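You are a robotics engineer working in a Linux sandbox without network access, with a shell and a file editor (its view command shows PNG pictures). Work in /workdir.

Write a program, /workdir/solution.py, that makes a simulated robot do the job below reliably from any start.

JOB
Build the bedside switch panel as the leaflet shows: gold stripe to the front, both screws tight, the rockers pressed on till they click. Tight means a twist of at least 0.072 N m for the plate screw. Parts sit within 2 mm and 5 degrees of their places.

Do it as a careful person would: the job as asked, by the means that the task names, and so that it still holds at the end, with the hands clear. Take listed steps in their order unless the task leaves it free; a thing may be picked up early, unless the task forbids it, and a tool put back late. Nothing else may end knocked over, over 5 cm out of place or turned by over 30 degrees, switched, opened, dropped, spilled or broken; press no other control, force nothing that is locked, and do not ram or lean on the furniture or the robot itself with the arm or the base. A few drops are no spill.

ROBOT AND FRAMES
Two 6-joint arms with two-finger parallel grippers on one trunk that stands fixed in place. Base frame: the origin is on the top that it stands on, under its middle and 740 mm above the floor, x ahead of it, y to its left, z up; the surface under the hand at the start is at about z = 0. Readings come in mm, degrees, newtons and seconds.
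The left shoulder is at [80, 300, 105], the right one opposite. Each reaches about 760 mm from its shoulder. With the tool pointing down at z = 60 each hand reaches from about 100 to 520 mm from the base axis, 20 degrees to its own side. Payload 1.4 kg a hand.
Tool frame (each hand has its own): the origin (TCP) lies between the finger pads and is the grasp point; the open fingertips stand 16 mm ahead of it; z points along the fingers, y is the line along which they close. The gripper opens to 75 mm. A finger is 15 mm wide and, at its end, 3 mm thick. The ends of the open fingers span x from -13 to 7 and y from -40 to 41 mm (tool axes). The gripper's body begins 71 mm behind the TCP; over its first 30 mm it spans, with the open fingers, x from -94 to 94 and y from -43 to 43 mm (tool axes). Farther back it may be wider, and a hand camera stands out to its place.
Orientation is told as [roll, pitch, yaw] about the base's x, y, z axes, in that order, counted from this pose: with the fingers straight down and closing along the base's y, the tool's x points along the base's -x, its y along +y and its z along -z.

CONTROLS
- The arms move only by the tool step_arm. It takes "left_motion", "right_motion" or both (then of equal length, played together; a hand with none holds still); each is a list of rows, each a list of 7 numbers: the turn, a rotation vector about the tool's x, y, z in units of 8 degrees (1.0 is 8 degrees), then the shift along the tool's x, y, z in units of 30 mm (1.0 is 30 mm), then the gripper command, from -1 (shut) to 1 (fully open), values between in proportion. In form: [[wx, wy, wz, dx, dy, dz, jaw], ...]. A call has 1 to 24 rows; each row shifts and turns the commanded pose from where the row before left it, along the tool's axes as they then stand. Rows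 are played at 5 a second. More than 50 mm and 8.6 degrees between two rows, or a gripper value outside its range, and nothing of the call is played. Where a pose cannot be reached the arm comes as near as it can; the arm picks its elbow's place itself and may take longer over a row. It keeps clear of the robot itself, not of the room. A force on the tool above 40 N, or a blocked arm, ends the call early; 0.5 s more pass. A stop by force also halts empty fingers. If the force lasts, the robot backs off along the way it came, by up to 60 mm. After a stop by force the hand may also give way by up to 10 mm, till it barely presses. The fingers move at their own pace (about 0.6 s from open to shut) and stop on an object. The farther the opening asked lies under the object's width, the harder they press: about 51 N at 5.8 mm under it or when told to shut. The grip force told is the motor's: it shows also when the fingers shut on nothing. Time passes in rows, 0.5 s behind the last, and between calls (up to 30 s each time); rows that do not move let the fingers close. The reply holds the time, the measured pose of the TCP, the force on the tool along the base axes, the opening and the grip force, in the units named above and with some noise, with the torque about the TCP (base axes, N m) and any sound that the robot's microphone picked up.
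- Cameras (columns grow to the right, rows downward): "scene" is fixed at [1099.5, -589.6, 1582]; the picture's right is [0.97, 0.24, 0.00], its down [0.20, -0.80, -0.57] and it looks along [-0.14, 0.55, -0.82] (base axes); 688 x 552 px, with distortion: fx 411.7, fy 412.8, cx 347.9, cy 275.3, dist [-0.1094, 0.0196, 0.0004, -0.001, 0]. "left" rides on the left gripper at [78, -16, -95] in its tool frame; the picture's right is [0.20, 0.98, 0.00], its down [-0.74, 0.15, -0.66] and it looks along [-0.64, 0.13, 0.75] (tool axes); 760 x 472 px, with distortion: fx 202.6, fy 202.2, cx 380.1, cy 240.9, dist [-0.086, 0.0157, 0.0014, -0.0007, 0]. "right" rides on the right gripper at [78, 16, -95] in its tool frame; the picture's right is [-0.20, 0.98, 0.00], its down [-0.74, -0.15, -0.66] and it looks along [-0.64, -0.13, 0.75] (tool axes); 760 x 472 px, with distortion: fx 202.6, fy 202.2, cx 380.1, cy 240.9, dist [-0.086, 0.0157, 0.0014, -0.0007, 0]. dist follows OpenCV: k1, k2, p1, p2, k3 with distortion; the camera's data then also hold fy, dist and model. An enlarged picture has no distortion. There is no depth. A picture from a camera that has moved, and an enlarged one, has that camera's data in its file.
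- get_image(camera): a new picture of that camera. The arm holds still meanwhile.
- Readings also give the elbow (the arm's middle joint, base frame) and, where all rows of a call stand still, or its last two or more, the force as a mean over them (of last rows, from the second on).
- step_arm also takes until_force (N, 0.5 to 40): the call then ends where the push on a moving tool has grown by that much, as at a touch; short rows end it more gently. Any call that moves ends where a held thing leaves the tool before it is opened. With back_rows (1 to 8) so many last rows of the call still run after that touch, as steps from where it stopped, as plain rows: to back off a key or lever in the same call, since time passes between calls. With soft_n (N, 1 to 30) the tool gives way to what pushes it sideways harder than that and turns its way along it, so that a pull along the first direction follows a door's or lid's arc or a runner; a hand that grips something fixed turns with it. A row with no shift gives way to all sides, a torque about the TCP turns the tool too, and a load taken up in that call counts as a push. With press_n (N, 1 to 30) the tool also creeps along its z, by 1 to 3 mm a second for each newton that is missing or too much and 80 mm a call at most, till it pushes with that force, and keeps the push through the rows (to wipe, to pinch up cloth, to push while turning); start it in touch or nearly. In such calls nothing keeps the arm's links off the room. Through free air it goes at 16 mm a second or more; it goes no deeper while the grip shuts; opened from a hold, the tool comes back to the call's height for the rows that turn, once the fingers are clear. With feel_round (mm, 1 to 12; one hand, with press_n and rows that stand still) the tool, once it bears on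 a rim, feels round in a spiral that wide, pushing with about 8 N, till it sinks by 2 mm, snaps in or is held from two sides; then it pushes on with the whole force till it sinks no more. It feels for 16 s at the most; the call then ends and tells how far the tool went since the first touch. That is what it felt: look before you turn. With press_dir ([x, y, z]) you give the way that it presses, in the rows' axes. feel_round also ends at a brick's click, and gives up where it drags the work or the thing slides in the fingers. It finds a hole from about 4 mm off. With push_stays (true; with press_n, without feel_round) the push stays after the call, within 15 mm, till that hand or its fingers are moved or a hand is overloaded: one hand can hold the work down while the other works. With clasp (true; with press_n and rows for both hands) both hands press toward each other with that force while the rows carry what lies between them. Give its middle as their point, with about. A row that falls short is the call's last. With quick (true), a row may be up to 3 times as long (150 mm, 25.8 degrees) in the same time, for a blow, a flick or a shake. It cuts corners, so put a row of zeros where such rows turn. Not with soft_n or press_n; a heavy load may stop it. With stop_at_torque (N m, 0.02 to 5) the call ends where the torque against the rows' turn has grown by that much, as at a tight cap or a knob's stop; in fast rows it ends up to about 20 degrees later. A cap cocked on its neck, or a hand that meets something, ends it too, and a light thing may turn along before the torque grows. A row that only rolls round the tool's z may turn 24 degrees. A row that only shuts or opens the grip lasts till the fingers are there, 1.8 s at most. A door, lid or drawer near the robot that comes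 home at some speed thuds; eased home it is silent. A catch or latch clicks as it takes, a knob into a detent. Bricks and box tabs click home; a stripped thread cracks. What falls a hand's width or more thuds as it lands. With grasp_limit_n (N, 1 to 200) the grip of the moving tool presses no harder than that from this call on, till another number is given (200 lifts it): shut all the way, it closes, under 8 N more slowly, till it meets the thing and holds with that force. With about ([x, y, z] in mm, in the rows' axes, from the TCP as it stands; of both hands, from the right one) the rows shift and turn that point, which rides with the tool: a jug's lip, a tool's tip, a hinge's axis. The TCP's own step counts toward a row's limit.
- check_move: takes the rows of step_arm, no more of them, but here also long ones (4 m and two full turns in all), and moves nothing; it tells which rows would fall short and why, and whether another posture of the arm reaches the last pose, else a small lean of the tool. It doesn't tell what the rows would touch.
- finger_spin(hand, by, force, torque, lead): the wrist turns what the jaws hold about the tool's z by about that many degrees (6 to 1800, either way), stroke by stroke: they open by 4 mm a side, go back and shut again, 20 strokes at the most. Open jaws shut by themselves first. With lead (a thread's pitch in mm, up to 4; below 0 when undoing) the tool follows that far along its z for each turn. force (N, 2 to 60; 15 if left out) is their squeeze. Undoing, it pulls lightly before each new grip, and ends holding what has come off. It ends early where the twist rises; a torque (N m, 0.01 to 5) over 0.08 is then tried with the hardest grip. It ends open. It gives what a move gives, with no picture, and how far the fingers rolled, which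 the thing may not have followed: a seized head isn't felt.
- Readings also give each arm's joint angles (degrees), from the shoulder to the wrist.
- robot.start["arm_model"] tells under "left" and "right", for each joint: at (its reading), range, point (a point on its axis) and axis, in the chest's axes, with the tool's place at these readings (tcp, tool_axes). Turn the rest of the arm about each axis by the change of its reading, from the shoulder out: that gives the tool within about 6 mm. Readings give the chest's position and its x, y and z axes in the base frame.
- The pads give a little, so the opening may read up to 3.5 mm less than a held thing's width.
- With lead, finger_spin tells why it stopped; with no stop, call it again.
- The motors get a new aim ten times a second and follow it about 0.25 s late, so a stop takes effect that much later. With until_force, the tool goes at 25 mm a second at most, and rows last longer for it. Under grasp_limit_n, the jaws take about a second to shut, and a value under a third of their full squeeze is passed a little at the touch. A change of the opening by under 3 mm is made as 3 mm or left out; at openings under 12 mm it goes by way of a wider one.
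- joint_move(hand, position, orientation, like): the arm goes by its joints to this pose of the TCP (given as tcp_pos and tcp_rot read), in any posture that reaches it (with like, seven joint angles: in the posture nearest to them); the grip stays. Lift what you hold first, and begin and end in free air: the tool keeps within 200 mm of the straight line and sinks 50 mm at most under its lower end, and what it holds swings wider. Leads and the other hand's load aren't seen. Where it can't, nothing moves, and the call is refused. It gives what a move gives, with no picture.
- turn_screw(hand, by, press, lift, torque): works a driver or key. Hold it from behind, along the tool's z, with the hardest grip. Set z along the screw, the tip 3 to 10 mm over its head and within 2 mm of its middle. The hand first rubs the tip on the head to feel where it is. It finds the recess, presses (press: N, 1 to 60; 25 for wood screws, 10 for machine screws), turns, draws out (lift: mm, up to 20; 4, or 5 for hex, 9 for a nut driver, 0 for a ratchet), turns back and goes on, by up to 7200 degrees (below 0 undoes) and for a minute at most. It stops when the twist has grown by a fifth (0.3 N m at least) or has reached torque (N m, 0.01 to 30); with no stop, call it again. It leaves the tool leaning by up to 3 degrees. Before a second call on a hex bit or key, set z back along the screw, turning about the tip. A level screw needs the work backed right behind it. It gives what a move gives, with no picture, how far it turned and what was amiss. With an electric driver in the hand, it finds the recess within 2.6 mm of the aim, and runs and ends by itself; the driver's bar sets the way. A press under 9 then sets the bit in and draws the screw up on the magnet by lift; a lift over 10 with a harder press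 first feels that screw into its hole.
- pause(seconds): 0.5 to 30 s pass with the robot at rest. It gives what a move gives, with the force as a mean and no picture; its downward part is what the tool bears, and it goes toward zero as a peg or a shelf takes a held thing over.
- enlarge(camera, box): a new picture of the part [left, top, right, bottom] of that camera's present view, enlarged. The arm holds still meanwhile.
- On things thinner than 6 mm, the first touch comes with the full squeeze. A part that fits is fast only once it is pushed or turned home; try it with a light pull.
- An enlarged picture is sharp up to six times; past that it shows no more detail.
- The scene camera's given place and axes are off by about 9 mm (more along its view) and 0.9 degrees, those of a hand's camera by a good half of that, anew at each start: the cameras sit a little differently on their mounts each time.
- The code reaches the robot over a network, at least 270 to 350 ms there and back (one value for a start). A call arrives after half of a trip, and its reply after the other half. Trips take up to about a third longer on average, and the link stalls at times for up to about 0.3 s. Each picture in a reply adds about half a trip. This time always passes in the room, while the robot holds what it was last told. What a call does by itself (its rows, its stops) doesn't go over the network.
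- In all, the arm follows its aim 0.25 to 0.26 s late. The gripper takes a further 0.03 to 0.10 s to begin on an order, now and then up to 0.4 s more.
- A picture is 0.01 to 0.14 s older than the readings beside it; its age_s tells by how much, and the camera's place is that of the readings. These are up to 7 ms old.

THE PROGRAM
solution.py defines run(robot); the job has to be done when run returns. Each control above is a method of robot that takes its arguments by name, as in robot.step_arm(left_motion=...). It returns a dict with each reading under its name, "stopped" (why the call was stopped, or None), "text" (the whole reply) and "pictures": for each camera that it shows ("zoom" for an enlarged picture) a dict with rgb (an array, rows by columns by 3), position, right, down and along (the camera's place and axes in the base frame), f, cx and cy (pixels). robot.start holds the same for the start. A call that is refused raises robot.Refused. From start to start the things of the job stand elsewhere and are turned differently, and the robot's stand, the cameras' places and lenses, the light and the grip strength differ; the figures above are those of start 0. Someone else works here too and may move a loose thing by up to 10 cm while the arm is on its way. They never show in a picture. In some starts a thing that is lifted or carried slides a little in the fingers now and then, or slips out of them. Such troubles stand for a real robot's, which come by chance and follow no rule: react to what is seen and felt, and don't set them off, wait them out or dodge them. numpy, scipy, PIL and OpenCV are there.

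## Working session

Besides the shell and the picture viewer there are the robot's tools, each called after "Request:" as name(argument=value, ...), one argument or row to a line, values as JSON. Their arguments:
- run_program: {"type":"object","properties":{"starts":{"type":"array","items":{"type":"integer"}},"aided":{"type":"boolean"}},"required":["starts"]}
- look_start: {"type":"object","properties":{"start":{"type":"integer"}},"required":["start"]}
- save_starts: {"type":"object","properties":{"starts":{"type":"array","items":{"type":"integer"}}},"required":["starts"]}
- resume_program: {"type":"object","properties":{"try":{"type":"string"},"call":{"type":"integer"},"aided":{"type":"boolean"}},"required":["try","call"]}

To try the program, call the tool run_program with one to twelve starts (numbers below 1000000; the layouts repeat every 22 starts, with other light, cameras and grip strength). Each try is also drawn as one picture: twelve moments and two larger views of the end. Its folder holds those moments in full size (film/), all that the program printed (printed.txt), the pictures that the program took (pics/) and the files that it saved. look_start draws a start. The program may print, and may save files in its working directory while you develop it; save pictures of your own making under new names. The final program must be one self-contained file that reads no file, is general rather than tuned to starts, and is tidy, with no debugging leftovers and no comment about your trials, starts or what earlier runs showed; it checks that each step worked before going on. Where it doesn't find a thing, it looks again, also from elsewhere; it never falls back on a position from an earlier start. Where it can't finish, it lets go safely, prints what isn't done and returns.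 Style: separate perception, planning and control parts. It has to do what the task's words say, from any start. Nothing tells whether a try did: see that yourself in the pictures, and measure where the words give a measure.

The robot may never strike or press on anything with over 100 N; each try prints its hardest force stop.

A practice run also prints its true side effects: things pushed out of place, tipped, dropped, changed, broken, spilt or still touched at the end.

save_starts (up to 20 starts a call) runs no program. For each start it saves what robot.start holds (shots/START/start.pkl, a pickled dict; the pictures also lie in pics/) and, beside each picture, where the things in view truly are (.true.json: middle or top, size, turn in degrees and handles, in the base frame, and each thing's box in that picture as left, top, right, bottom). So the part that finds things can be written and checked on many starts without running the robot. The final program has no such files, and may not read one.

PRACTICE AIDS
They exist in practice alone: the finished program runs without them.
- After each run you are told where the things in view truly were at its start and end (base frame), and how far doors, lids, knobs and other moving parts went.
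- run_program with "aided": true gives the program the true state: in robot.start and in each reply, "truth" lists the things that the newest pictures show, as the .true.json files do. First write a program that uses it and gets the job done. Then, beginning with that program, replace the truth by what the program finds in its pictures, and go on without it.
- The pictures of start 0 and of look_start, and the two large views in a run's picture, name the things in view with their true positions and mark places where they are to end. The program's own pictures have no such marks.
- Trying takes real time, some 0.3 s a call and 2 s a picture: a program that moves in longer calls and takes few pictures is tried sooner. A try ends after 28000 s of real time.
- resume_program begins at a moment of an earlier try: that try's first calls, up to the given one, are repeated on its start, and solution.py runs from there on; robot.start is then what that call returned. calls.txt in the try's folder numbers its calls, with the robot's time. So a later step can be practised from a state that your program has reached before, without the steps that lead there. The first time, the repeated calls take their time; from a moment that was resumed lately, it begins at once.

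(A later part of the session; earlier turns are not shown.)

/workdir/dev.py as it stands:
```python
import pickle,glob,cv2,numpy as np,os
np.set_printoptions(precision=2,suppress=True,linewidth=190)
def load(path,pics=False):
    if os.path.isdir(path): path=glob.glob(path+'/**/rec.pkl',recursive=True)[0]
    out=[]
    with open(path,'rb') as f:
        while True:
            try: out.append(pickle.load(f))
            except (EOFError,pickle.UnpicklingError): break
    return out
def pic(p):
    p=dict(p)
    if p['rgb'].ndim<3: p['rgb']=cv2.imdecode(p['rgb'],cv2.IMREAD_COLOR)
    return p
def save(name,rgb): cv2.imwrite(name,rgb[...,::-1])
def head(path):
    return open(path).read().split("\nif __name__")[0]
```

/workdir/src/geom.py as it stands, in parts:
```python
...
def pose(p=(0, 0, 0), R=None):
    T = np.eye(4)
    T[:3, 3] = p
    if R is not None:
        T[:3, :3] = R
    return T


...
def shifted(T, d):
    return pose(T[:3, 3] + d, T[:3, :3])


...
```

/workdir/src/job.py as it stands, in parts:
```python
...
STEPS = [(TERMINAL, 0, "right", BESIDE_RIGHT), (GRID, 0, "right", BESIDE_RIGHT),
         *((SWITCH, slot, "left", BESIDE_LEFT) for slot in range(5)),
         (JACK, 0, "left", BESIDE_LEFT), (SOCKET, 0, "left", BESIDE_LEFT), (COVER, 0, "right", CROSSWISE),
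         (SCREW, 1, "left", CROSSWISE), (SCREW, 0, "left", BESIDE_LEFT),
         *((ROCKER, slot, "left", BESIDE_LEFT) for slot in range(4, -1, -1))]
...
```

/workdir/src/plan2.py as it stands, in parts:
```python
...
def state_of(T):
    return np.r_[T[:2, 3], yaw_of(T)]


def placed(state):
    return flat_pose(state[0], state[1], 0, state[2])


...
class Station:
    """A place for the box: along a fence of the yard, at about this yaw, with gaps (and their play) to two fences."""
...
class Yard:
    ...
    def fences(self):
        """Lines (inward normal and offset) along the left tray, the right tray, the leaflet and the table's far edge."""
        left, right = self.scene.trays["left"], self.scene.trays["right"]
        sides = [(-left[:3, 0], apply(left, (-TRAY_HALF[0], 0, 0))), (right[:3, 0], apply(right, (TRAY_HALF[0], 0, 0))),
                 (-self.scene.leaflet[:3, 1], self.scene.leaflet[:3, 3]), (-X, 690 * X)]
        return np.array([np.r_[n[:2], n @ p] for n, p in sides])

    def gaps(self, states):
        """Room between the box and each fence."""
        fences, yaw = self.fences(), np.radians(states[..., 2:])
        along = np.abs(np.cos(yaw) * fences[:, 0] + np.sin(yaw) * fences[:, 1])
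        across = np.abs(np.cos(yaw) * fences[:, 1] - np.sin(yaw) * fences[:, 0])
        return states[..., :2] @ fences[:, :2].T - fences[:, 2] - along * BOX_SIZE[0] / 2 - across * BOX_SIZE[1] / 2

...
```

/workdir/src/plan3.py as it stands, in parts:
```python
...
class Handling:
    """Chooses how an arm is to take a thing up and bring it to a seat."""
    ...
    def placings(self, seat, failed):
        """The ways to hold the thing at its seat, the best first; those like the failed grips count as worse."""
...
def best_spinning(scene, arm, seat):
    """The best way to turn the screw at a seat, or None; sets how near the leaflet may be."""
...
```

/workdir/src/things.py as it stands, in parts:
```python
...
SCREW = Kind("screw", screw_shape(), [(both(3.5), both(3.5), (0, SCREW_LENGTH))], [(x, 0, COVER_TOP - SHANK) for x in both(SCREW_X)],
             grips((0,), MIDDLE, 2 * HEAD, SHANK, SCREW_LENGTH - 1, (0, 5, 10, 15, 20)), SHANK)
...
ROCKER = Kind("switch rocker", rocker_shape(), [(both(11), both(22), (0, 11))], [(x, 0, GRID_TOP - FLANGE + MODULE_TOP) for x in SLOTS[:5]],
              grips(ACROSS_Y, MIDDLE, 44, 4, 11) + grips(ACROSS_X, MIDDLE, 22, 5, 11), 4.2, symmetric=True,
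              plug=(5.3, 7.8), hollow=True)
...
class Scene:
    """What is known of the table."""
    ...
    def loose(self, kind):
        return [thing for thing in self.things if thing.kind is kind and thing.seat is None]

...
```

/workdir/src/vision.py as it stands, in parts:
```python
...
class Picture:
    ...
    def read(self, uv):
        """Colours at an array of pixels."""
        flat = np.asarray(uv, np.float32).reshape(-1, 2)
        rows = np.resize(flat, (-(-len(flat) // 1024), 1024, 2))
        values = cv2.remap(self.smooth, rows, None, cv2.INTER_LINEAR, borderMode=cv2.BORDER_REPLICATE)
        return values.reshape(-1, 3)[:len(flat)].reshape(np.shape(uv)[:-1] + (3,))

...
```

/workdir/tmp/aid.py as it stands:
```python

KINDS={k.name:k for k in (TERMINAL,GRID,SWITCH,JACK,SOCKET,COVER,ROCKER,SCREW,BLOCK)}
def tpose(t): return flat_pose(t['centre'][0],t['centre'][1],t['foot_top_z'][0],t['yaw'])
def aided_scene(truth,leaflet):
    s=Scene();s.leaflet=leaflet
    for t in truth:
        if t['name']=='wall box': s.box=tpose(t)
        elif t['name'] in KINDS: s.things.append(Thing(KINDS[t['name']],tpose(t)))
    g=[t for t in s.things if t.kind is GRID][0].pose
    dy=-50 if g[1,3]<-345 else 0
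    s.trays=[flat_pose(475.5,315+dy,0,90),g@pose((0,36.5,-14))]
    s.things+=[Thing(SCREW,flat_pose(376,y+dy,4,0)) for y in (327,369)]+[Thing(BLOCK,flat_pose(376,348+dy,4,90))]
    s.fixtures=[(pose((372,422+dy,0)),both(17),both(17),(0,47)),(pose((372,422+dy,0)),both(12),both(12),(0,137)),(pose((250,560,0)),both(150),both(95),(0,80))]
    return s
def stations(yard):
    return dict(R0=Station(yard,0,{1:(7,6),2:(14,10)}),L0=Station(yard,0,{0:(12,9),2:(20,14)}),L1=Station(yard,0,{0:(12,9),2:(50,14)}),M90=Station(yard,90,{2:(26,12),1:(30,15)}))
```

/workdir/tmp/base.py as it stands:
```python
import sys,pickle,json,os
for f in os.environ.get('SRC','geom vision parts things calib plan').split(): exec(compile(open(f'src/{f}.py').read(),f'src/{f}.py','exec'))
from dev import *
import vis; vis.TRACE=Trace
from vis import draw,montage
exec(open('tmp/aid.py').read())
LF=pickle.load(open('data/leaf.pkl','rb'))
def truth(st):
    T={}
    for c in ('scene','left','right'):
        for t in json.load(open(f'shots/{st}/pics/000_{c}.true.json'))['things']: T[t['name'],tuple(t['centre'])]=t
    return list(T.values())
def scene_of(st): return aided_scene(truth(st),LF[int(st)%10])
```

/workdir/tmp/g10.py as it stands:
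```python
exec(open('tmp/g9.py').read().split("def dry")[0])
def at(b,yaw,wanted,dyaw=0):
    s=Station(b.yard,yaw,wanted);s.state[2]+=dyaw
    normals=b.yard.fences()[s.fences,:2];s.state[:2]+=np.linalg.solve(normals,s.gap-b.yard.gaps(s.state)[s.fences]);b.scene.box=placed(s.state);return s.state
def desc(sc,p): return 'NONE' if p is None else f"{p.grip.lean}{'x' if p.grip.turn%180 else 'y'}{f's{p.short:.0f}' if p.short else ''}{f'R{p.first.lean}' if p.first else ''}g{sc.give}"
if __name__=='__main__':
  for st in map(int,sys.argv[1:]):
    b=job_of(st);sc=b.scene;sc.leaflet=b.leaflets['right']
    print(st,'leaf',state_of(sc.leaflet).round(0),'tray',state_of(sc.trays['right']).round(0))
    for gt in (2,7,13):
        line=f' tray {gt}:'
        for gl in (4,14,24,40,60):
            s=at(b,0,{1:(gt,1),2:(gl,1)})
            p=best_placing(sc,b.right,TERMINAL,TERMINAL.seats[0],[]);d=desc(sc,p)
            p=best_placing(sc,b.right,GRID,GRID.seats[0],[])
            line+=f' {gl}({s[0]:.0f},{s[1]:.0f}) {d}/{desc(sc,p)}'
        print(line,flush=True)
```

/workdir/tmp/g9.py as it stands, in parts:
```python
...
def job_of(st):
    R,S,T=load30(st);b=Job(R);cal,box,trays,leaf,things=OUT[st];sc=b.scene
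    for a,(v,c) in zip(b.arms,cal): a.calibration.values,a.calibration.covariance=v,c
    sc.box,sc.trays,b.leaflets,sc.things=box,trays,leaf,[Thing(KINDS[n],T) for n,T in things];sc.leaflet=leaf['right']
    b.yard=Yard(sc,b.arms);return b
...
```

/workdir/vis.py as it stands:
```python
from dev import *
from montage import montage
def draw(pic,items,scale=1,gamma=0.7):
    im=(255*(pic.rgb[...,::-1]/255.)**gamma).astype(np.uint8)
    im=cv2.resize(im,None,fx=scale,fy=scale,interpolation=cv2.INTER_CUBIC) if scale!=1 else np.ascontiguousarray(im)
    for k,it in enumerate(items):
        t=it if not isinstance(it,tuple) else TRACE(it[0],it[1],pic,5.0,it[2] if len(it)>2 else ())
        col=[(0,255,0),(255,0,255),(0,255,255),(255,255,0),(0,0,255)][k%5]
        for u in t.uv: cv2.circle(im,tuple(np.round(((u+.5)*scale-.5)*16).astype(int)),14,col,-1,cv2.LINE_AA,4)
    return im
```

```bash
cd /workdir; cat src/things.py; cat tmp/mock.py
```

```text
class Grip:
    """A way to hold a thing. The fingers close along its y (turn 0 or 180) or along its x (90 or 270) and
    lean about that line; their lowest corner is at `floor`, and the pads' middle over `centre`."""

    PAD = np.array([(x, 0, z) for z in np.arange(15.7, -9, -0.5) for x in np.arange(6, 0.815 * z - 20.3, -0.5)])

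    def __init__(self, turn, lean, centre, width, floor, top):
        self.turn, self.lean, self.centre, self.width = turn, lean, np.array(centre, float), width
        R = rot("z", turn) @ rot("y", -lean) @ DOWN
        pad = self.PAD @ R.T
        rise = floor - pad[:, 2].min()
        touch = pad[pad[:, 2] + rise <= top].mean(0)
        self.pose = pose((centre[0] - touch[0], centre[1] - touch[1], rise), R)
        self.cost = abs(lean) + (lean / 10) ** 2 + abs(centre[0]) / 8

    def squared(self, held):
        """A thing's pose in the tool's frame once the closing pads have squared and centred it."""
        at = (*self.centre, self.pose[2, 3] - 12)
        R = from_rotvec(np.degrees(np.cross(held[:3, :3] @ self.pose[:3, 1], Y))) @ held[:3, :3]
        return pose(apply(held, at) * (1, 0, 1) - R @ at, R)


def grips(turns, centres, width, floor, top, leans=range(-25, 56, 5)):
    return [Grip(t, a, c, width, floor, top) for t in turns for c in centres for a in leans]


ACROSS_Y, ACROSS_X, MIDDLE = (0, 180), (90, 270), [(0, 0)]


class Kind:
    """A sort of part: its edges, the blocks that it fills, its places in the box and the ways to hold it.

    It meets its opening `entry` above its seat and may be let go `drop` above it. `plug` is half the size of the
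    foot that goes into the opening, or of the cavity that goes over a boss if the part is hollow."""

    def __init__(self, name, shape, blocks, seats, ways, entry=0.0, symmetric=False, drop=0.0, plug=None, hollow=False):
        self.name, self.shape, self.blocks, self.grips = name, shape, blocks, ways
        self.seats = [pose(p) for p in seats]
        self.turns = (0, 180) if symmetric else (0,)
        self.entry, self.drop, self.plug, self.hollow = entry, drop, plug, hollow
        self.low, self.high = np.min(blocks, (0, 2)), np.max(blocks, (0, 2))
        self.corners = np.array(list(itertools.product(*zip(self.low, self.high))))
        self.skin = np.array([p for xs, ys, zs in blocks for y in ys for p in spread((xs[0], y, zs[0]), (xs[1], y, zs[0]), 20)])

    def corners_out(self, *margins):
        return self.corners + np.sign(self.corners - self.corners.mean(0)) * margins

    def dipped(self, side):
        """The pose in which the plug's corner on this side hangs low, just clear of the corner that it is to meet."""
        if not side.any():
            return np.eye(4)
        corner = side * (*self.plug, 0)
        dips, aside = ((0.7, 0.7), 1.2) if self.hollow else ((0.9, 1.1), -0.7)
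        about_y, about_x = np.degrees(np.divide(dips, self.plug)) * side[:2]
        return pose(corner + aside * side, rot("y", about_y) @ rot("x", -about_x)) @ pose(-corner)


def both(half):
    return -half, half


def frame_blocks(outer, inner, zs):
    (x, y), (u, v) = outer, inner
    return [(both(x), (-y, -v), zs), (both(x), (v, y), zs), ((-x, -u), both(y), zs), ((u, x), both(y), zs)]


def module_kind(name, shape, half, slots, symmetric, extra=()):
    blocks = [(both(half), both(28), (0, FLANGE + 2)), (both(half), both(23.5), (0, MODULE_TOP)), *extra]
    ways = grips(ACROSS_Y, MIDDLE, 47, FLANGE + 5, MODULE_TOP) + grips(ACROSS_X, MIDDLE, 2 * half, FLANGE + 5, MODULE_TOP)
    return Kind(name, shape, blocks, [(x, 0, GRID_TOP - FLANGE) for x in slots], ways, FLANGE, symmetric, 9.0, (half - 1.15, 20.3))


TRAY, LEAFLET = tray_shape(), leaflet_shape()
BOX = Kind("box", box_shape(), frame_blocks(BOX_SIZE[:2] / 2, BOX_SIZE[:2] / 2 - WALL, (0, BOX_SIZE[2]))
           + [(both(134), both(52), (0, FLOOR)), ((-134, -104), both(30), (0, LEDGE)), ((104, 134), both(30), (0, LEDGE))], [],
           grips(ACROSS_Y, [(x, y) for x in range(-99, 100, 33) for y in both(50.6)], WALL, 24, 47, range(0, 41, 10)))
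TERMINAL = Kind("terminal block", terminal_shape(), [(both(26), both(10), (0, 20))], [(0, 0, FLOOR)],
                grips(ACROSS_Y, MIDDLE, 20, 11, 20) + grips(ACROSS_X, MIDDLE, 52, 11, 20), 4.6, symmetric=True, plug=(26, 10))
GRID = Kind("grid frame", grid_shape(), frame_blocks((128, 30), (98.75, 20.5), (0, 5)), [(0, 0, LEDGE)],
            grips(ACROSS_Y, [(x, 0) for x in (0, -40, 40)], 60, -2, 5)
            + grips(ACROSS_X, [(x, 0) for x in (0, -25, 25, -50, 50)], 2.5, -1.5, 5), 7.2)
SWITCH = module_kind("switch module", switch_shape(), 12.2, SLOTS[:5], True, [(both(5), both(8), (0, 30.4))])
JACK = module_kind("telephone jack module", jack_shape(), 12.2, SLOTS[5:6], False)
SOCKET = module_kind("socket module", socket_shape(), 24.7, SLOTS[6:], True)
COVER = Kind("cover plate", cover_shape(), frame_blocks(BOX_SIZE[:2] / 2, (100.75, 24.25), (0, 8)), [(0, 0, BOX_SIZE[2])],
             grips(ACROSS_Y, [(x, y) for x in (0, -40, 40) for y in both(38.4)], 28.3, 3.5, 8, range(-10, 21, 5)), 8.5, drop=7.0)
SCREW = Kind("screw", screw_shape(), [(both(3.5), both(3.5), (0, SCREW_LENGTH))], [(x, 0, COVER_TOP - SHANK) for x in both(SCREW_X)],
             grips((0,), MIDDLE, 2 * HEAD, SHANK, SCREW_LENGTH - 1, (0, 5, 10, 15, 20)), SHANK)
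BLOCK = Kind("screw block", block_shape(), [(both(36), both(11), (0, BLOCK_TOP))], [], [], symmetric=True)
DRIVER = Kind("screwdriver", driver_shape(), [(both(17), both(17), (0, 44)), (both(15), both(15), (0, 135))], [], [], symmetric=True)
ROCKER = Kind("switch rocker", rocker_shape(), [(both(11), both(22), (0, 11))], [(x, 0, GRID_TOP - FLANGE + MODULE_TOP) for x in SLOTS[:5]],
              grips(ACROSS_Y, MIDDLE, 44, 4, 11) + grips(ACROSS_X, MIDDLE, 22, 5, 11), 4.2, symmetric=True,
              plug=(5.3, 7.8), hollow=True)


def edge_grip(side):
    """The tool's pose, in the leaflet's frame, that pinches its left (1) or right (-1) edge from above and beside."""
    return LEANING @ pose((206 * side, 110, -3), rot("z", -59 * side) @ rot("x", 90) @ rot("z", 90 + 90 * side))


BIN = (150, 340), (75, 375), (0, 80)  # the corner beside the left tray, in that tray's frame


class Thing:
    """A part: its pose in the base frame while it is loose, or its seat in the box's frame once it is in."""

    def __init__(self, kind, T):
        self.kind, self.pose, self.seat = kind, T, None
        self.front_known = len(kind.turns) > 1


class Scene:
    """What is known of the table."""

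    GIVES = (-5, -2, 0, 3, 6, 10)

    def __init__(self):
        self.box, self.leaflet, self.trays, self.things = None, None, {}, []
        self.racked, self.give = list(BLOCK_HOLES), self.GIVES[0]

    def renew(self, kinds, found):
        """Replace the loose things of these kinds by those just found; a block keeps its ends apart."""
        for old, new in itertools.product(self.loose(BLOCK), found):
            if new.kind is BLOCK:
                new.pose = flat_pose(*new.pose[:3, 3], yaw_of(old.pose) + wrap(yaw_of(new.pose) - yaw_of(old.pose), 180))
        missing = {BLOCK, DRIVER} - {thing.kind for thing in found}
        self.things = [t for t in self.things if t.seat is not None or t.kind not in kinds or t.kind in missing] + found

    def surroundings(self, without=None):
        """Everything but the box and what is in it; the leaflet counts as smaller by `give`."""
        board = both(210 - self.give), (0, 297 - self.give), (-6 - abs(self.give), -self.give)
        found = Obstacles().add(self.leaflet @ LEANING, *board)
        for T in self.trays.values():
            for block in frame_blocks(TRAY_HALF, TRAY_HALF - 3, (0, TRAY_RIM)) + [(*map(both, TRAY_HALF), (0, TRAY_FLOOR))]:
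                found.add(T, *block)
        if "left" in self.trays:
            found.add(self.trays["left"], *BIN)
        for block, hole in itertools.product(self.loose(BLOCK), self.racked):
            if hole is not without:
                found.add(block.pose @ pose(hole), *SCREW.blocks[0])
        for thing in self.things:
            if thing.seat is None and thing is not without:
                for block in thing.kind.blocks:
                    found.add(thing.pose, *block)
        return found

    def fitted(self, without):
        return [(BOX, np.eye(4))] + [(t.kind, t.seat) for t in self.things if t.seat is not None and t is not without]

    def assembly(self, without=None):
        """The box and what is in it, in the box's frame."""
        found = Obstacles()
        for kind, T in self.fitted(without):
            for block in kind.blocks:
                found.add(T, *block)
        return found

    def assembly_shape(self, without=None, only=None):
        """The shape of the box and what is in it, with the edges of all kinds or of `only` one."""
        shape = Shape()
        for kind, T in self.fitted(without):
            shape.add(kind.shape, T, float(only in (None, kind)))
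        return shape

    def level_at(self, p):
        on_tray = any((np.abs(apply(inv(T), p)[:2]) < TRAY_HALF).all() for T in self.trays.values())
        return TRAY_FLOOR * on_tray

    def behind_leaflet(self, p):
        x, y, _ = apply(inv(self.leaflet), p)
        return abs(x) < 215 and y > -8

    def loose(self, kind):
        return [thing for thing in self.things if thing.kind is kind and thing.seat is None]

    def holds(self, kind):
        return [thing for thing in self.things if thing.kind is kind and thing.seat is not None]

    def seated_at(self, seat):
        return next((thing for thing in self.things if thing.seat is seat), None)

    def obstacles(self, without=None):
        return self.surroundings(without).joined(self.assembly(without), self.box)
"""kinematic mock with fake vision: exercises code paths. usage: mock.py start seed pfail"""
exec(open('tmp/g10.py').read().split("if __name__")[0])
import inspect,traceback,collections
st,seed,pf=int(sys.argv[1]),int(sys.argv[2]),float(sys.argv[3]);rng=np.random.default_rng(seed)
def where(e):
    if not isinstance(e,Trouble): traceback.print_exception(e)
b=job_of(st);R=b.robot;b.homes=dict(b.leaflets)
class Refused(Exception): pass
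class Mock:
    Refused=Refused
    def __init__(s):
        s.start=R.start;s.n=0;s.rows=0;s.S={a.side:dict(k=a.kinematics,q=b.REST.copy(),cmd=a.kinematics.forward(b.REST),w=75.,a=a) for a in b.arms};s.notes=collections.Counter()
    def note(s,what,/,**k):
        s.notes[what]+=1
        if what in os.environ.get('SHOW','').split(): print(s.n,what,{a:(np.round(state_of(v)) if np.shape(v)==(4,4) else v) for a,v in k.items()})
    def reply(s,text='',stopped=None):
        r=dict(text=text,stopped=stopped);s.n+=1
        for side,d in s.S.items():
            T=d['k'].forward(d['q']);r.update({side+'_tcp_pos':T[:3,3],side+'_tcp_rot':reading_angles(T),side+'_width':d['w'],side+'_joint angles':[0]*7,side+'_wrist_force':[0,0,0],side+'_torque':[0,0,0],side+'_grasp_force':0})
        s._last=r;return r
    def follow(s,d,extra=0):
        c=d['k'].inverse(d['cmd'])[0];band=Arm.FRICTION[0]+Arm.FRICTION[1]*np.abs(d['k'].gravity(c));band[5]+=extra
        c=c-d['a'].strain
        d['q']=np.clip(d['q'],c-band,c+band)
    def joint_move(s,hand,position,orientation,like):
        d=s.S[hand];d['cmd']=reading_pose(position,orientation);return s.reply()
    def step_arm(s,left_motion=None,right_motion=None,**o):
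        d=s.S['left' if left_motion else 'right'];F={f.function:f.frame.f_locals for f in inspect.stack(0)};text=''
        rows=left_motion or right_motion;assert 1<=len(rows)<=24 and np.isfinite(rows).all()
        for i,row in enumerate(rows):
            row=np.array(row);assert np.linalg.norm(row[:3])*8<=8.6 and np.linalg.norm(row[3:6])*30<=50 and abs(row[6])<=1;s.rows+=1
            d['cmd']=d['cmd']@pose(row[3:6]*30,from_rotvec(row[:3]*8));s.follow(d,.9*('stop_at_torque' in o and b.turns>6))
            w=(row[6]+1)*37.5
            if w<1 and 'fingers' in F:
                w=7.8 if 'grip_head' in F else F['pick']['grip'].width-1.5 if 'pick' in F else WALL if 'drag' in F else 2.7 if 'slide_leaflet' in F else 0
                if rng.random()<pf: w=0
                d['w']=w
            elif w>=1: d['w']=w
            elif rng.random()<pf/60: d['w']=0
            if rng.random()<pf/150:
                d['cmd']=d['k'].forward(d['q']);return s.reply('','was blocked')
        if 'press' in F and F['press'].get('force',0)>20 and rng.random()>pf: text='heard: snap'
        return s.reply(text)
    def pic(s,side):
        d=s.S[side];p=dict(R.start['pictures'][side]);T=d['k'].forward(d['q'])@d['a'].calibration.mount
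        p.update(position=T[:3,3],right=T[:3,0],down=T[:3,1],along=T[:3,2],rgb=p['rgb'][:8,:8]);s.n+=1;return p
    def get_image(s,camera): return dict(pictures={camera:s.pic(camera)})
    def enlarge(s,camera,box):
        assert box[2]>box[0]>=0 and box[3]>box[1]>=0 and box[2]<=760 and box[3]<=472,box
        return dict(pictures=dict(zoom=s.pic(camera)))
M=Mock();b.robot=M
for a in b.arms: a.robot=M;a.note(M.reply());a.command=a.q;a.survey.adjust=lambda *k:None
def fake(T):
    bad=rng.random()<pf
    return Fit(nudged(T,rng.normal(size=6)*(.2,.2,.1,0,0,.1)),np.eye(6),.1 if bad else .8,100)
def locate(shape,T,*a,**k):
    F=[f.function for f in inspect.stack(0)]
    if 'screw_height' in F: T=shifted(T,(max(5-.8*b.turns,0)-4)*Z)
    if 'spot_seated' in F and 'spot' not in F and rng.random()>pf: return Fit(T,np.eye(6),.2,100)
    return fake(T)
def refine(shape,T,*a,**k):
    if 'spot_held_screw' in [f.function for f in inspect.stack(0)]: return Fit(T,np.eye(6),.1,100)
    return fake(T)
def scan(*a,**k): return [b.scene.box]
def facing(*a): return rng.choice([-.5,.5])
def search(kind,count,*a): return [Thing(kind,t.pose) for t in b.scene.loose(kind) if t.pose is not None][:count]
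b.get_bearings=lambda:None;b.active=b.right
t0=time.time()
for part in (b.work,b.put_leaflet_back,b.stand_back):
    try: part()
    except Exception as e: where(e);print('Stopped',e)
print('\nleft',len(b.todo),'calls',M.n,'rows',M.rows,dict(M.notes),f'{time.time()-t0:.0f}s')
```

```bash
cd /workdir; cat tmp/g10.py | head -12; cat > tmp/g13.py <<'E'
exec(open('tmp/g10.py').read().split("if __name__")[0])
st=int(sys.argv[1]);ly=float(sys.argv[2])
b=job_of(st);sc=b.scene;arm=b.left
for s in b.leaflets: b.leaflets[s]=shifted(b.leaflets[s],(ly-b.leaflets[s][1,3])*Y)
sc.leaflet=b.leaflets['left']
for kind,i,side,place in STEPS[:10]: sc.loose(kind)[0].seat=kind.seats[i]
print(st,'leaflet',state_of(sc.leaflet).round(),'tray',state_of(sc.trays['left']).round())
for yaw in (-14,0,14):
  for g0 in (6,20,36):
    line=f'yaw{yaw} g0={g0}:'
    for g2 in (8,30,55,80):
        s=Station(b.yard,0,{0:(g0,9),2:(g2,9)});state=s.state+(0,0,yaw)
        n=b.yard.fences()[s.fences,:2];state[:2]+=np.linalg.solve(n,s.gap-b.yard.gaps(state)[s.fences])
        sc.box=placed(state);line+=f' |({state[0]:.0f},{state[1]:.0f})'
        p=best_spinning(sc,arm,SCREW.seats[0]);line+=f' {p.grip.lean}/{p.sweep}g{sc.give}' if p else ' NONE'
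        for k in (0,4):
            th=sorted(sc.loose(ROCKER),key=lambda t:abs(t.pose[1,3]))[0]
            r='-'
            for sc.give in Scene.GIVES:
                ps=Handling(sc,arm,th).placings(ROCKER.seats[k],[])
                if ps: p=ps[0];r=f"{p.grip.lean}{'x' if p.grip.turn%180 else 'y'}{'' if sc.give==-5 else 'g%d'%sc.give}";break
            line+=' '+r
    print(line,flush=True)
E
(./py tmp/g13.py 11 -10 > tmp/o1.txt 2>&1 &) ; time ./py tmp/g13.py 17 -18; sleep 5; cat tmp/o1.txt
```

```text
exec(open('tmp/g9.py').read().split("def dry")[0])
def at(b,yaw,wanted,dyaw=0):
    s=Station(b.yard,yaw,wanted);s.state[2]+=dyaw
    normals=b.yard.fences()[s.fences,:2];s.state[:2]+=np.linalg.solve(normals,s.gap-b.yard.gaps(s.state)[s.fences]);b.scene.box=placed(s.state);return s.state
def desc(sc,p): return 'NONE' if p is None else f"{p.grip.lean}{'x' if p.grip.turn%180 else 'y'}{f's{p.short:.0f}' if p.short else ''}{f'R{p.first.lean}' if p.first else ''}g{sc.give}"
if __name__=='__main__':
  for st in map(int,sys.argv[1:]):
    b=job_of(st);sc=b.scene;sc.leaflet=b.leaflets['right']
    print(st,'leaf',state_of(sc.leaflet).round(0),'tray',state_of(sc.trays['right']).round(0))
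    for gt in (2,7,13):
        line=f' tray {gt}:'
        for gl in (4,14,24,40,60):
17 leaflet [302. -18.  93.] tray [474. 266.  90.]
yaw-14 g0=6: |(451,36) 5/170g-5 0x -5x |(473,36) 5/170g-5 0x -15x |(498,36) 10/170g-5 0x 25y |(523,36) 10/170g-5 0x 30y
yaw-14 g0=20: |(452,22) 5/170g-2 0x -10x |(474,22) 10/170g-5 0x -20x |(499,22) 10/130g-5 0x 35y |(524,22) 15/150g-5 0x 35y
yaw-14 g0=36: |(453,6) 10/120g-5 0x -10x |(475,6) 15/140g-5 0x -25x |(500,6) 20/130g-5 0x 40y |(525,6) 20/110g-5 0x 40yg-2
yaw0 g0=6: |(443,67) 0/170g-2 0y -5x |(465,67) 5/170g-5 0y 0x |(490,67) 10/170g-5 0y -10x |(515,67) 10/170g-5 5y -15x
yaw0 g0=20: |(444,53) 5/120g-5 0y -10x |(466,53) 10/170g-5 0y -5x |(491,53) 10/170g-5 5y -10x |(516,53) 10/130g-5 10y -20x
yaw0 g0=36: |(444,37) 10/110g-5 10y -15x |(467,37) 10/150g-5 10y -10x |(492,37) 20/150g-5 15y -10x |(517,37) 20/130g-5 20y -25x
yaw14 g0=6: |(449,36) 10/140g6 -10y 20x |(471,36) 15/120g3 -20y 20x |(496,36) 20/100g0 20x 25x |(521,36) 20/140g6 25x 35x
yaw14 g0=20: |(450,22) 20/60g0 20x 25x |(472,22) 20/60g0 25x 25x |(497,22) 20/110g6 25x 30x |(522,22) 20/80g6 25x 35x
yaw14 g0=36: |(451,6) 20/40g0 25x 25x |(473,6) 20/80g6 30x 30x |(498,6) 20/40g6 30x 30x |(523,6) NONE 30x 40x
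11 leaflet [296. -10.  92.] tray [474. 315.  90.]
yaw-14 g0=6: |(445,85) 0/170g-5 0y 0x |(467,85) 5/170g-5 0y -10x |(492,85) 5/170g-5 0y 25y |(517,85) 5/130g-5 0x 25y
yaw-14 g0=20: |(445,71) 5/170g-5 0x 0x |(467,71) 5/170g-5 0x -15x |(492,71) 10/170g-5 0x 30y |(517,71) 10/170g-5 0x 30y
yaw-14 g0=36: |(446,55) 5/170g-5 0x -5x |(468,55) 10/170g-5 0x -15x |(493,55) 10/150g-5 0x 35y |(518,55) 20/150g-5 0x 40y
yaw0 g0=6: |(436,116) 0/170g-5 0y 0x |(459,116) 0/170g-5 0y 0x |(484,116) 5/170g-5 0y -5x |(509,116) 5/170g-5 0y -15x
yaw0 g0=20: |(437,102) 0/170g-5 0y 0x |(459,102) 5/170g-5 0y 0x |(484,102) 5/170g-5 0y -5x |(509,102) 10/170g-5 0y -15x
yaw0 g0=36: |(437,86) 0/170g-2 0y 0x |(459,86) 5/170g-5 5y 0x |(484,86) 10/170g-5 -5x -10x |(509,86) 15/160g-5 0x -15x
yaw14 g0=6: |(444,85) 10/110g-5 10y 15y |(466,85) 10/140g-2 15y 20x |(491,85) 20/110g-5 20x 20x |(516,85) 20/120g0 20x 30x
yaw14 g0=20: |(444,71) 10/110g-2 15y 20x |(466,71) 15/130g0 20x 20x |(491,71) 20/110g0 25x 25x |(516,71) 20/130g6 25x 30x
real	1m14.456s
user	1m13.271s
sys	0m0.169s
```

```bash
cd /workdir; cat > tmp/p32.py <<'E'
import sys,os,glob
os.environ['SRC']='geom vision parts things calib plan plan2 plan3'
exec(open('tmp/base.py').read())
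want=sys.argv[1]
for run,L in pickle.load(open('data/notes35.pkl','rb')):
    line='';on=False
    for i,(n,name,kw) in enumerate(L):
        if name=='choice':
            on=want in kw['kind']
            if on: line+=f" |{n} {kw['grip'][1]}{'x' if kw['grip'][0]%180 else 'y'}{kw['grip'][0]}{'R' if kw['first'] else ''}{'' if kw['give']==-5 else 'g%d'%kw['give']} "
        if on and name=='insert' and want in kw['kind']: line+='i'
        if on and name=='press': line+=f"P{kw['force']:.0f}{'!' if kw['snapped'] else ''}"
        if on and name=='check' and want in kw['kind']: line+='c'
        if on and name=='misgrip': line+='m'
    if line: print(run[9:],line)
E
./py tmp/p32.py rocker; ./py tmp/p32.py module;  ./py tmp/p32.py terminal;  ./py tmp/p32.py grid;  ./py tmp/p32.py cover
```

```text
start44  |851 15y0 P15!ic |875 10y0 P15!ic |901 5y0 P15!ic |927 0y0 P21!ic |957 0y0 P24!ic
start45  |1030 0x270 P24!ic |1065 5y0 P15!ic |1099 0y0 iiiiiiii |1300 10y0 P21!ic |1326 0y0 P15!ic |1350 0y0 P15!ic
start47  |1570 0y0 P30!icc |1603 0y0 iiP21!ic |1655 0y0 P24!ic |1686 0y0 P27!ic |1716 0y0 iiiiiiii |1959 -10y0 iiiiiiii |2217 10y0 iiiiiiii |2448 0y0 iiiiiiii |2655 -10y0 iiiiiiii |2892 10y0 iiiiiiii
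start48  |974 0x270 P24!ic |1003 5y0 P21!ic |1039 0y0 P21!ic |1069 0y0 iiiiiP18!ic |1149 0y0 P24!ic
start49  |941 0x90 P18!ic |976 10y0 P11!ic |1008 10y0 P11!ic |1039 5y0  |1117 0y0  |1232 -5y0 iiP24!ic |1289 0y0 iiP15!ic
start61  |840 20y0 P15!ic |866 15y0 P24!ic |901 10y0 P21!ic |929 10y0 P24!ic |958 5y0 iP18!ic
start63  |1022 0x270 P21!ic |1048 5y0 P18!ic |1073 5y0 P24!ic |1100 0y0 P21!ic |1126 0y0 P21!ic
start19  |203 20x90 iic |232 0y0R mic |276 0y0R mic |320 5y0R ic |355 -15x90 ic |380 15y0 ic |402 20y0 ic
start2  |160 20x90 iic |193 20x90 ic |213 0x90R ic |251 -5x90R ic |293 -5x90R ic |335 -10x90R ic |369 40y0Rg3 ic
start44  |154 20x90 ic |180 0y0R ic |212 5y0R mic |250 5y0R mic |290 0x90 ic |318 15y0 iic |349 25y0 ic
start45  |167 20x90 iiic |217 0y0R mic |261 0y0R mic |301 5y0R mic |347 5y0 mic |377 10y0 ic |399 20y0 ic
start47  |162 -5y180 mic |217 0y0R mic |261 0y0R mic |310 0y0R ic |344 5y0R mic |386 10y0 ic |408 -10x270 ic
start48  |191 20x90 ic |219 0y0R ic |261 0y0R ic |303 0y0R mic |347 5y0R mmic |408 10y0 ic |438 20y0 ic
start49  |176 20x90  |193 15x270 iiic |231 0y0R ic |270 5y0R ic |304 5y0 ic |334 -10x90 ic |357 15y0 ic |377 25y0 ic
start51  |154 20x90 ic |174 20x90 ic |198 20x90 ic |220 20x270 ic |246 25y0 ic |275 -5x90R ic |314 30y0g-2 iic
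start53  |180 20x90 ic |204 0y0R ic |242 0y0R ic |274 5y0R mic |314 10y0R mic |362 15y0 ic |384 20y0 ic
start55  |149 20x90 iiic |195 0y0R ic |231 0y0R ic |267 5y0R ic |305 5y0 mic |339 10y0 ic |361 20y0  |384 20y0 ic
start61  |161 20x270 ic |189 0y0R ic |223 5y0R ic |263 5y0R ic |301 10y180 ic |331 15y0 ic |353 25y0 ic
start63  |194 20x90 iiic |240 0y0R ic |274 0y0R ic |308 5y0R ic |343 -15x90 ic |372 15y0 ic |394 20y0 iic
start19  |103 15x90 ic
start2  |74 20x270 ic
start44  |45 20x90 ic
start45  |73 20x90 ic
start47  |75 15x270 ic
start48  |55 15x90 icc
start49  |85 20x90 ic
start51  |63 20x270 ic
start53  |96 20x90 ic
start55  |46 20x270 ic
start61  |64 20x270 ic
start63  |102 15x90 ic
start19  |136 0y0 ic
start2  |96 0y0 ic
start44  |80 0y0 ic
start45  |101 0y0 ic
start47  |99 0y0 ic
start48  |89 0y0 iiiic
start49  |107 0y0 ic
start51  |89 0y0 ic
start53  |118 0y0 ic
start55  |74 0y0 ic
start61  |90 0y0 ic
start63  |128 0y0 ic
start19  |479 15y0 ic
start2  |448 5y0 ic
start44  |423 15y0 ic
start45  |469 10y0 ic
start47  |481 10y0 ic
start48  |508 5y0 ic
start49  |448 5y0 icm
start51  |393 5y0 ic
start53  |453 10y0 ic
start55  |457 15y0 icmmmmmmmmmmmmmmmmmmmmmmmmmmmmmmmmmmmmmmmmmmmmmmmmmmmmmmmmmmmmmmmmmmmmmmmmmmmmmmmmmmmmmmmmmmmmmmmmmmmmmmmmmmmmmmmmmmmmmmmmmmmmmmmmmmmmmmmmmmmmmmmmmmmmmmmmmmmmmmmmmmmmmmmmmmmm
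start61  |423 10y0 iic
start63  |481 10y0 ic
```

```bash
cd /workdir; ./py tmp/a1.py 035_start47 1560 1830 | cut -c1-200 | head -70; echo; ./py tmp/a1.py 035_start45 1095 1330 insert,msg,press,check | cut -c1-200 | head -20
```

```text
1561 seat screw 0.6 0.6 0.0 0.0 -0.0 0.1 | 0.70 202
1561 check screw -0.3 0.0 -2.1 -0.0 -0.0 0.0 | 0.32 17
1564 stroke turned=168.63 turns=6.59 tip=(-1.1 -0.8 -1.4) lag=-1.93 torque=16.00 grip=59.40 width=7.80
1568 seat screw -0.4 -0.4 -0.0 -0.0 -0.0 -0.0 | 0.69 238
1568 check screw -0.2 0.0 -2.5 -0.0 -0.0 -0.0 | 0.39 15
1570 choice switch rocker 0.0 0.0 [0. 0.] 0.0 None False -5
1572 sight switch -0.6 -0.2 -0.5 0.0 -0.0 0.1 | 0.59 276
1577 held switch -1.3 0.3 -0.9 4.0 -0.3 0.5 | 0.70 284
1579 held switch -0.0 0.0 -0.0 0.0 0.0 -0.0 | 0.66 221
1579 seat switch 0.8 0.5 -0.4 -0.0 -0.1 0.1 | 0.63 614
1584 held switch 0.0 0.0 0.0 0.0 0.0 -0.0 | 0.68 255
1584 seat switch 0.4 -0.2 0.5 -0.0 0.2 -0.0 | 0.61 525
1597 step_arm heard: snap
1597 press force=30 snapped=True read=(-0.2 -1.6 33.8)
1598 insert 0.0 -1.7 2.4 9.8 > -2.1 2.3 2.7 > -0.6 2.3 1.7 > 17.2 -5.8 -0.9 > 19.4 -6.6 -0.4 > 19.5 -4.8 -2.6
1601 check switch -0.7 -0.8 -0.1 0.0 -0.0 -0.1 | 0.21 152
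1603 check switch 0.1 0.3 1.5 -0.0 0.0 0.1 | 0.37 59
1603 choice switch rocker 0.0 0.0 [0. 0.] 0.0 None False -5
1605 sight switch -0.3 0.9 0.1 0.0 -0.0 1.7 | 0.55 278
1612 held switch -1.0 -0.7 -1.1 3.3 0.8 0.9 | 0.70 262
1614 held switch 0.0 -0.0 0.0 0.0 0.0 -0.0 | 0.63 203
1614 seat switch -9.0 -0.8 -0.0 0.1 0.0 -0.1 | 0.58 770
1617 held switch 0.0 0.0 0.0 0.0 0.0 -0.0 | 0.69 228
1617 seat switch 0.1 -0.0 0.4 -0.1 -0.1 0.0 | 0.61 468
1623 insert 0.0 -1.2 2.2 9.7 > -2.8 3.0 3.0 > -1.6 3.7 2.0 > -1.5 1.5 2.3 > -0.8 3.0 3.2
1630 held switch 0.0 -0.0 0.0 0.0 0.0 -0.0 | 0.68 231
1630 seat switch -0.1 0.6 -0.8 -0.1 -0.0 0.0 | 0.59 474
1636 insert 0.0 -0.6 -0.1 11.3 > -0.2 0.9 4.7 > 0.1 0.5 3.3 > -0.0 -0.2 3.0 > 0.5 0.8 3.8
1641 held switch 0.0 -0.0 0.0 0.0 0.0 -0.0 | 0.72 261
1641 seat switch 1.0 -0.4 -1.1 0.1 -0.1 0.8 | 0.42 404
1651 step_arm heard: snap
1651 press force=21 snapped=True read=(-0.2 -1.4 26.2)
1652 insert 0.0 -2.7 -0.5 8.9 > -0.1 -0.9 3.5 > 0.4 0.3 2.6 > 0.7 0.2 1.1 > 0.9 0.1 1.2 > 1.3 0.6 0.9
1655 check switch 0.6 0.7 0.3 -0.1 0.1 -0.2 | 0.66 218
1655 choice switch rocker 0.0 0.0 [0. 0.] 0.0 None False -5
1657 sight switch -0.6 1.0 0.6 -0.1 0.0 -0.1 | 0.66 276
1664 held switch 0.6 0.4 -1.6 -0.0 -0.0 -0.0 | 0.69 255
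1666 held switch 0.0 -0.0 0.0 0.0 0.0 0.0 | 0.64 204
1666 seat switch 0.9 -1.1 0.7 0.0 0.0 0.1 | 0.56 666
1671 held switch -0.0 -0.0 -0.0 0.0 0.0 -0.0 | 0.59 233
1671 seat switch -1.5 0.4 -0.0 -0.1 0.0 -0.1 | 0.57 478
1682 step_arm heard: snap
1682 press force=24 snapped=True read=(-0.2 -0.1 26.4)
1683 insert 0.0 -0.1 1.5 8.6 > -0.8 1.4 3.6 > 1.3 -1.0 2.5 > 1.1 -0.1 0.1 > 1.7 -0.4 0.3 > 1.7 0.7 -0.6
1686 check switch 0.5 -0.5 0.1 -0.0 0.1 -0.1 | 0.73 220
1686 choice switch rocker 0.0 0.0 [0. 0.] 0.0 None False -5
1688 sight switch -2.2 1.6 -0.3 0.0 -0.0 0.6 | 0.54 274
1695 held switch -1.3 -0.5 -1.0 3.5 1.5 0.8 | 0.67 289
1697 held switch 0.0 0.0 -0.0 0.0 0.0 -0.0 | 0.65 229
1697 seat switch 1.4 -1.5 1.1 0.1 0.0 -0.3 | 0.50 640
1700 held switch 0.0 0.0 0.0 0.0 0.0 -0.0 | 0.63 254
1700 seat switch -0.6 0.1 -0.4 0.0 0.0 0.0 | 0.47 559
1712 step_arm heard: snap
1712 press force=27 snapped=True read=(-2.4 -1.4 29.2)
1713 insert 0.0 -0.6 1.8 11.9 > -1.4 2.1 4.3 > 1.5 1.3 2.2 > 0.2 0.5 -0.1 > 0.6 0.9 0.4 > 1.2 1.5 -1.9
1716 check switch -0.7 0.4 0.5 -0.0 0.0 -0.4 | 0.66 213
1716 choice switch rocker 0.0 0.0 [0. 0.] 0.0 None False -5
1718 sight switch -1.6 0.4 0.2 -0.1 0.0 -1.2 | 0.65 274
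1723 held switch 0.7 0.9 -1.1 0.0 -0.0 -0.0 | 0.73 263
1725 held switch -0.4 0.2 0.6 0.0 0.0 -0.0 | 0.68 212
1725 seat switch 1.7 -2.5 1.4 0.0 0.0 -0.2 | 0.38 412
1728 held switch -0.0 0.0 -0.0 0.0 -0.0 -0.0 | 0.65 236
1728 seat switch 7.2 -0.8 -0.3 -0.1 -0.0 -0.1 | 0.38 300
1734 insert 0.0 -9.6 1.3 11.2 > -6.9 1.7 5.1 > -7.4 1.1 4.8 > -7.0 1.2 2.7 > -7.0 1.4 3.5
1739 held switch -0.0 -0.0 -0.0 0.0 -0.0 -0.0 | 0.65 236
1739 seat switch 7.7 -0.7 -0.2 0.0 -0.0 -0.1 | 0.49 269
1745 insert 0.0 -10.9 0.1 12.1 > -9.8 0.7 11.6 > -10.1 0.5 11.8 > -9.3 -0.2 9.9 > -9.2 1.2 11.2
1754 held switch -0.0 -0.0 -0.0 0.0 -0.0 -0.0 | 0.63 246
1754 seat switch 6.5 -1.1 -0.1 -0.0 -0.0 0.3 | 0.50 224
1760 insert 0.0 -9.1 -0.4 12.5 > -7.9 -0.2 12.4 > -8.4 0.2 12.3 > -8.0 -0.3 9.6 > -8.2 -0.8 11.0

1095 step_arm heard: snap
1095 press force=15 snapped=True read=(-0.9 0.1 20.8)
1096 insert 0.0 -1.5 1.1 8.0 > -0.2 0.6 3.3 > 0.4 -0.4 3.5 > 0.5 0.4 0.6 > 0.9 0.4 1.5 > 0.5 -0.1 0.3
1099 check switch 0.7 0.1 0.2 -0.2 -0.1 0.5 | 0.76 214
1123 insert 0.0 -0.2 2.3 8.2 > -1.4 3.1 3.8 > -0.6 2.3 3.6 > -0.5 2.8 3.1 > 0.4 3.7 4.2
1134 insert 0.0 -2.3 0.4 8.7 > -2.9 0.4 3.8 > -2.2 1.0 3.7 > -2.4 -0.1 3.3 > -2.2 0.9 4.2
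1145 insert 0.0 -1.5 -0.2 8.0 > -2.2 0.6 3.9 > -1.9 1.4 3.8 > -1.8 1.1 3.3 > -1.5 1.8 4.3
1156 insert 0.0 -1.4 -1.7 9.6 > -0.9 -1.0 3.9 > -1.0 -1.0 3.6 > -0.8 -1.0 3.4 > -0.5 -0.9 4.4
1165 insert 0.0 -2.2 -0.4 9.2 > -1.8 0.1 5.1 > -1.4 0.7 3.3 > -1.5 0.3 3.1 > -1.5 0.3 4.0
1174 insert 0.0 -1.8 -0.0 9.0 > -2.2 0.4 3.8 > -1.9 -0.6 3.8 > -1.6 -0.2 2.9 > -0.7 0.8 4.0
1183 insert 0.0 0.0 -1.0 11.5 > 0.5 -0.8 4.2 > 1.2 0.4 3.2 > 0.7 -0.3 3.6 > 1.0 -0.2 4.4
1192 insert 0.0 -1.5 -1.2 8.0 > -2.0 -0.5 3.9 > -2.0 -0.7 3.5 > -1.7 -0.2 3.2 > -1.4 0.3 4.0
1322 step_arm heard: snap
1322 press force=21 snapped=True read=(-0.1 0.7 23.2)
1323 insert 0.0 -1.9 1.8 9.0 > -1.9 2.1 4.3 > 1.5 0.4 3.6 > 0.9 0.3 0.7 > 0.9 0.0 1.4 > 1.3 1.0 0.2
1326 check switch 0.6 0.0 0.1 -0.2 -0.2 0.3 | 0.76 215
```

```bash
cd /workdir; cat tmp/y4.py; ./py tmp/y4.py 035_start47 1583 1600 left | cut -c1-220; ./py tmp/a2.py 035_start47 3 520 1579 1584 1601 1603 1614 1617 1655 1725 1728
```

```text
import sys,os,glob,collections
os.environ['SRC']='geom vision parts things calib plan plan2 plan3'
exec(open('tmp/base.py').read())
for n,name,kw,r,w in load('runs/'+sys.argv[1]):
    if int(sys.argv[2])<=n<=int(sys.argv[3]):
        if 'left_tcp_pos' in r:
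            s=sys.argv[4];m=kw.get(s+'_motion',[])
            print(n,name,len(m),round(r['time_s'],1),r[s+'_tcp_pos'],r[s+'_tcp_rot'],r[s+'_width'],r[s+'_wrist_force'],r[s+'_joint angles'])
        elif name=='note:held': print('   held',twist(inv(kw['tool'])@kw['guess']).round(1),(inv(kw['tool'])@kw['fit'])[:3,3].round(1),(inv(kw['tool'])@kw['guess'])[:3,3].round(1))
1583 step_arm 4 4103.2 [436.0, 87.8, 91.5] [-8.9, -7.9, -6.1] 43.2 [4.0, -2.4, 1.9] [25.3, 36.6, 0.0, 63.6, 69.5, 84.2, 19.1]
   held [ -3.7   1.3  20.3   0.8 176.   -1.7] [-3.7  1.3 20.3] [-3.7  1.3 20.3]
1585 step_arm 4 4105.7 [435.8, 87.4, 82.9] [-8.8, -7.6, -6.2] 43.2 [-0.4, 0.0, 0.4] [25.3, 36.7, 0.0, 65.2, 68.0, 84.1, 19.1]
1586 step_arm 3 4107.2 [436.5, 88.6, 82.7] [-8.8, -7.6, -6.0] 43.2 [0.4, 0.0, 3.2] [25.2, 36.7, 0.0, 65.3, 67.9, 84.2, 19.1]
1587 step_arm 6 4109.2 [437.6, 88.1, 81.9] [-9.0, -7.8, -5.9] 43.2 [-0.6, -0.4, 5.1] [25.1, 36.8, 0.0, 65.4, 67.5, 84.0, 19.1]
1588 step_arm 18 4113.6 [454.6, 76.0, 79.0] [-5.6, -4.3, -5.9] 43.2 [-13.4, 5.7, 1.9] [26.3, 49.6, 0.0, 43.9, 80.5, 86.2, 20.3]
1589 step_arm 2 4114.8 [456.9, 75.5, 80.9] [-5.9, -4.8, -5.8] 43.2 [5.3, -2.4, 6.3] [26.2, 49.5, 0.0, 43.6, 80.3, 86.2, 20.3]
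1590 step_arm 4 4116.4 [457.7, 76.9, 77.1] [-5.6, -4.7, -5.7] 43.2 [-7.8, 4.4, 7.1] [26.0, 49.8, 0.0, 44.0, 79.9, 86.3, 20.3]
1591 step_arm 4 4118.1 [458.5, 76.9, 76.4] [-5.6, -4.6, -5.7] 43.2 [-1.3, 0.8, 15.6] [26.0, 50.1, 0.0, 43.6, 80.0, 86.4, 20.3]
1592 step_arm 4 4119.8 [458.5, 76.8, 75.1] [-5.5, -4.6, -5.7] 43.2 [-3.0, 1.1, 18.0] [26.0, 50.2, 0.0, 43.7, 79.9, 86.4, 20.3]
1593 step_arm 4 4121.4 [458.7, 76.8, 74.3] [-5.5, -4.5, -5.7] 43.2 [-0.2, -1.1, 23.2] [26.0, 50.3, 0.0, 43.7, 79.9, 86.4, 20.3]
1594 step_arm 4 4123.0 [457.9, 77.4, 72.4] [-5.3, -4.2, -5.8] 43.2 [0.8, -1.2, 25.0] [26.0, 50.5, 0.0, 43.9, 79.9, 86.5, 20.3]
1595 step_arm 4 4124.6 [458.6, 77.0, 72.4] [-5.4, -4.4, -5.8] 43.2 [-3.4, 0.0, 27.3] [26.1, 50.3, 0.0, 44.1, 79.5, 86.5, 20.2]
1596 step_arm 4 4126.2 [457.9, 77.5, 69.1] [-5.1, -3.9, -5.8] 43.2 [-1.5, -0.9, 29.6] [26.1, 50.7, 0.0, 44.2, 79.6, 86.5, 20.2]
1597 step_arm 4 4127.9 [457.5, 77.3, 63.9] [-4.7, -3.4, -5.9] 43.2 [-0.2, -1.6, 33.8] [26.2, 51.4, 0.0, 44.2, 79.6, 86.8, 20.2]
1598 step_arm 4 4129.5 [457.5, 77.3, 77.3] [-5.3, -4.6, -5.8] 43.2 [3.8, -0.7, 8.5] [26.1, 49.9, 0.0, 43.7, 80.2, 86.6, 20.3]
1599 step_arm 2 4131.0 [457.4, 78.0, 76.2] [-5.2, -4.5, -5.8] 52.1 [4.0, -2.3, 6.8] [26.1, 49.9, 0.0, 44.0, 80.1, 86.7, 20.3]
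1600 step_arm 5 4132.9 [474.1, 71.1, 91.1] [-6.8, -9.0, -5.5] 52.1 [-6.7, 2.6, -2.7] [25.9, 50.6, 0.0, 39.1, 79.5, 86.7, 20.3]
```

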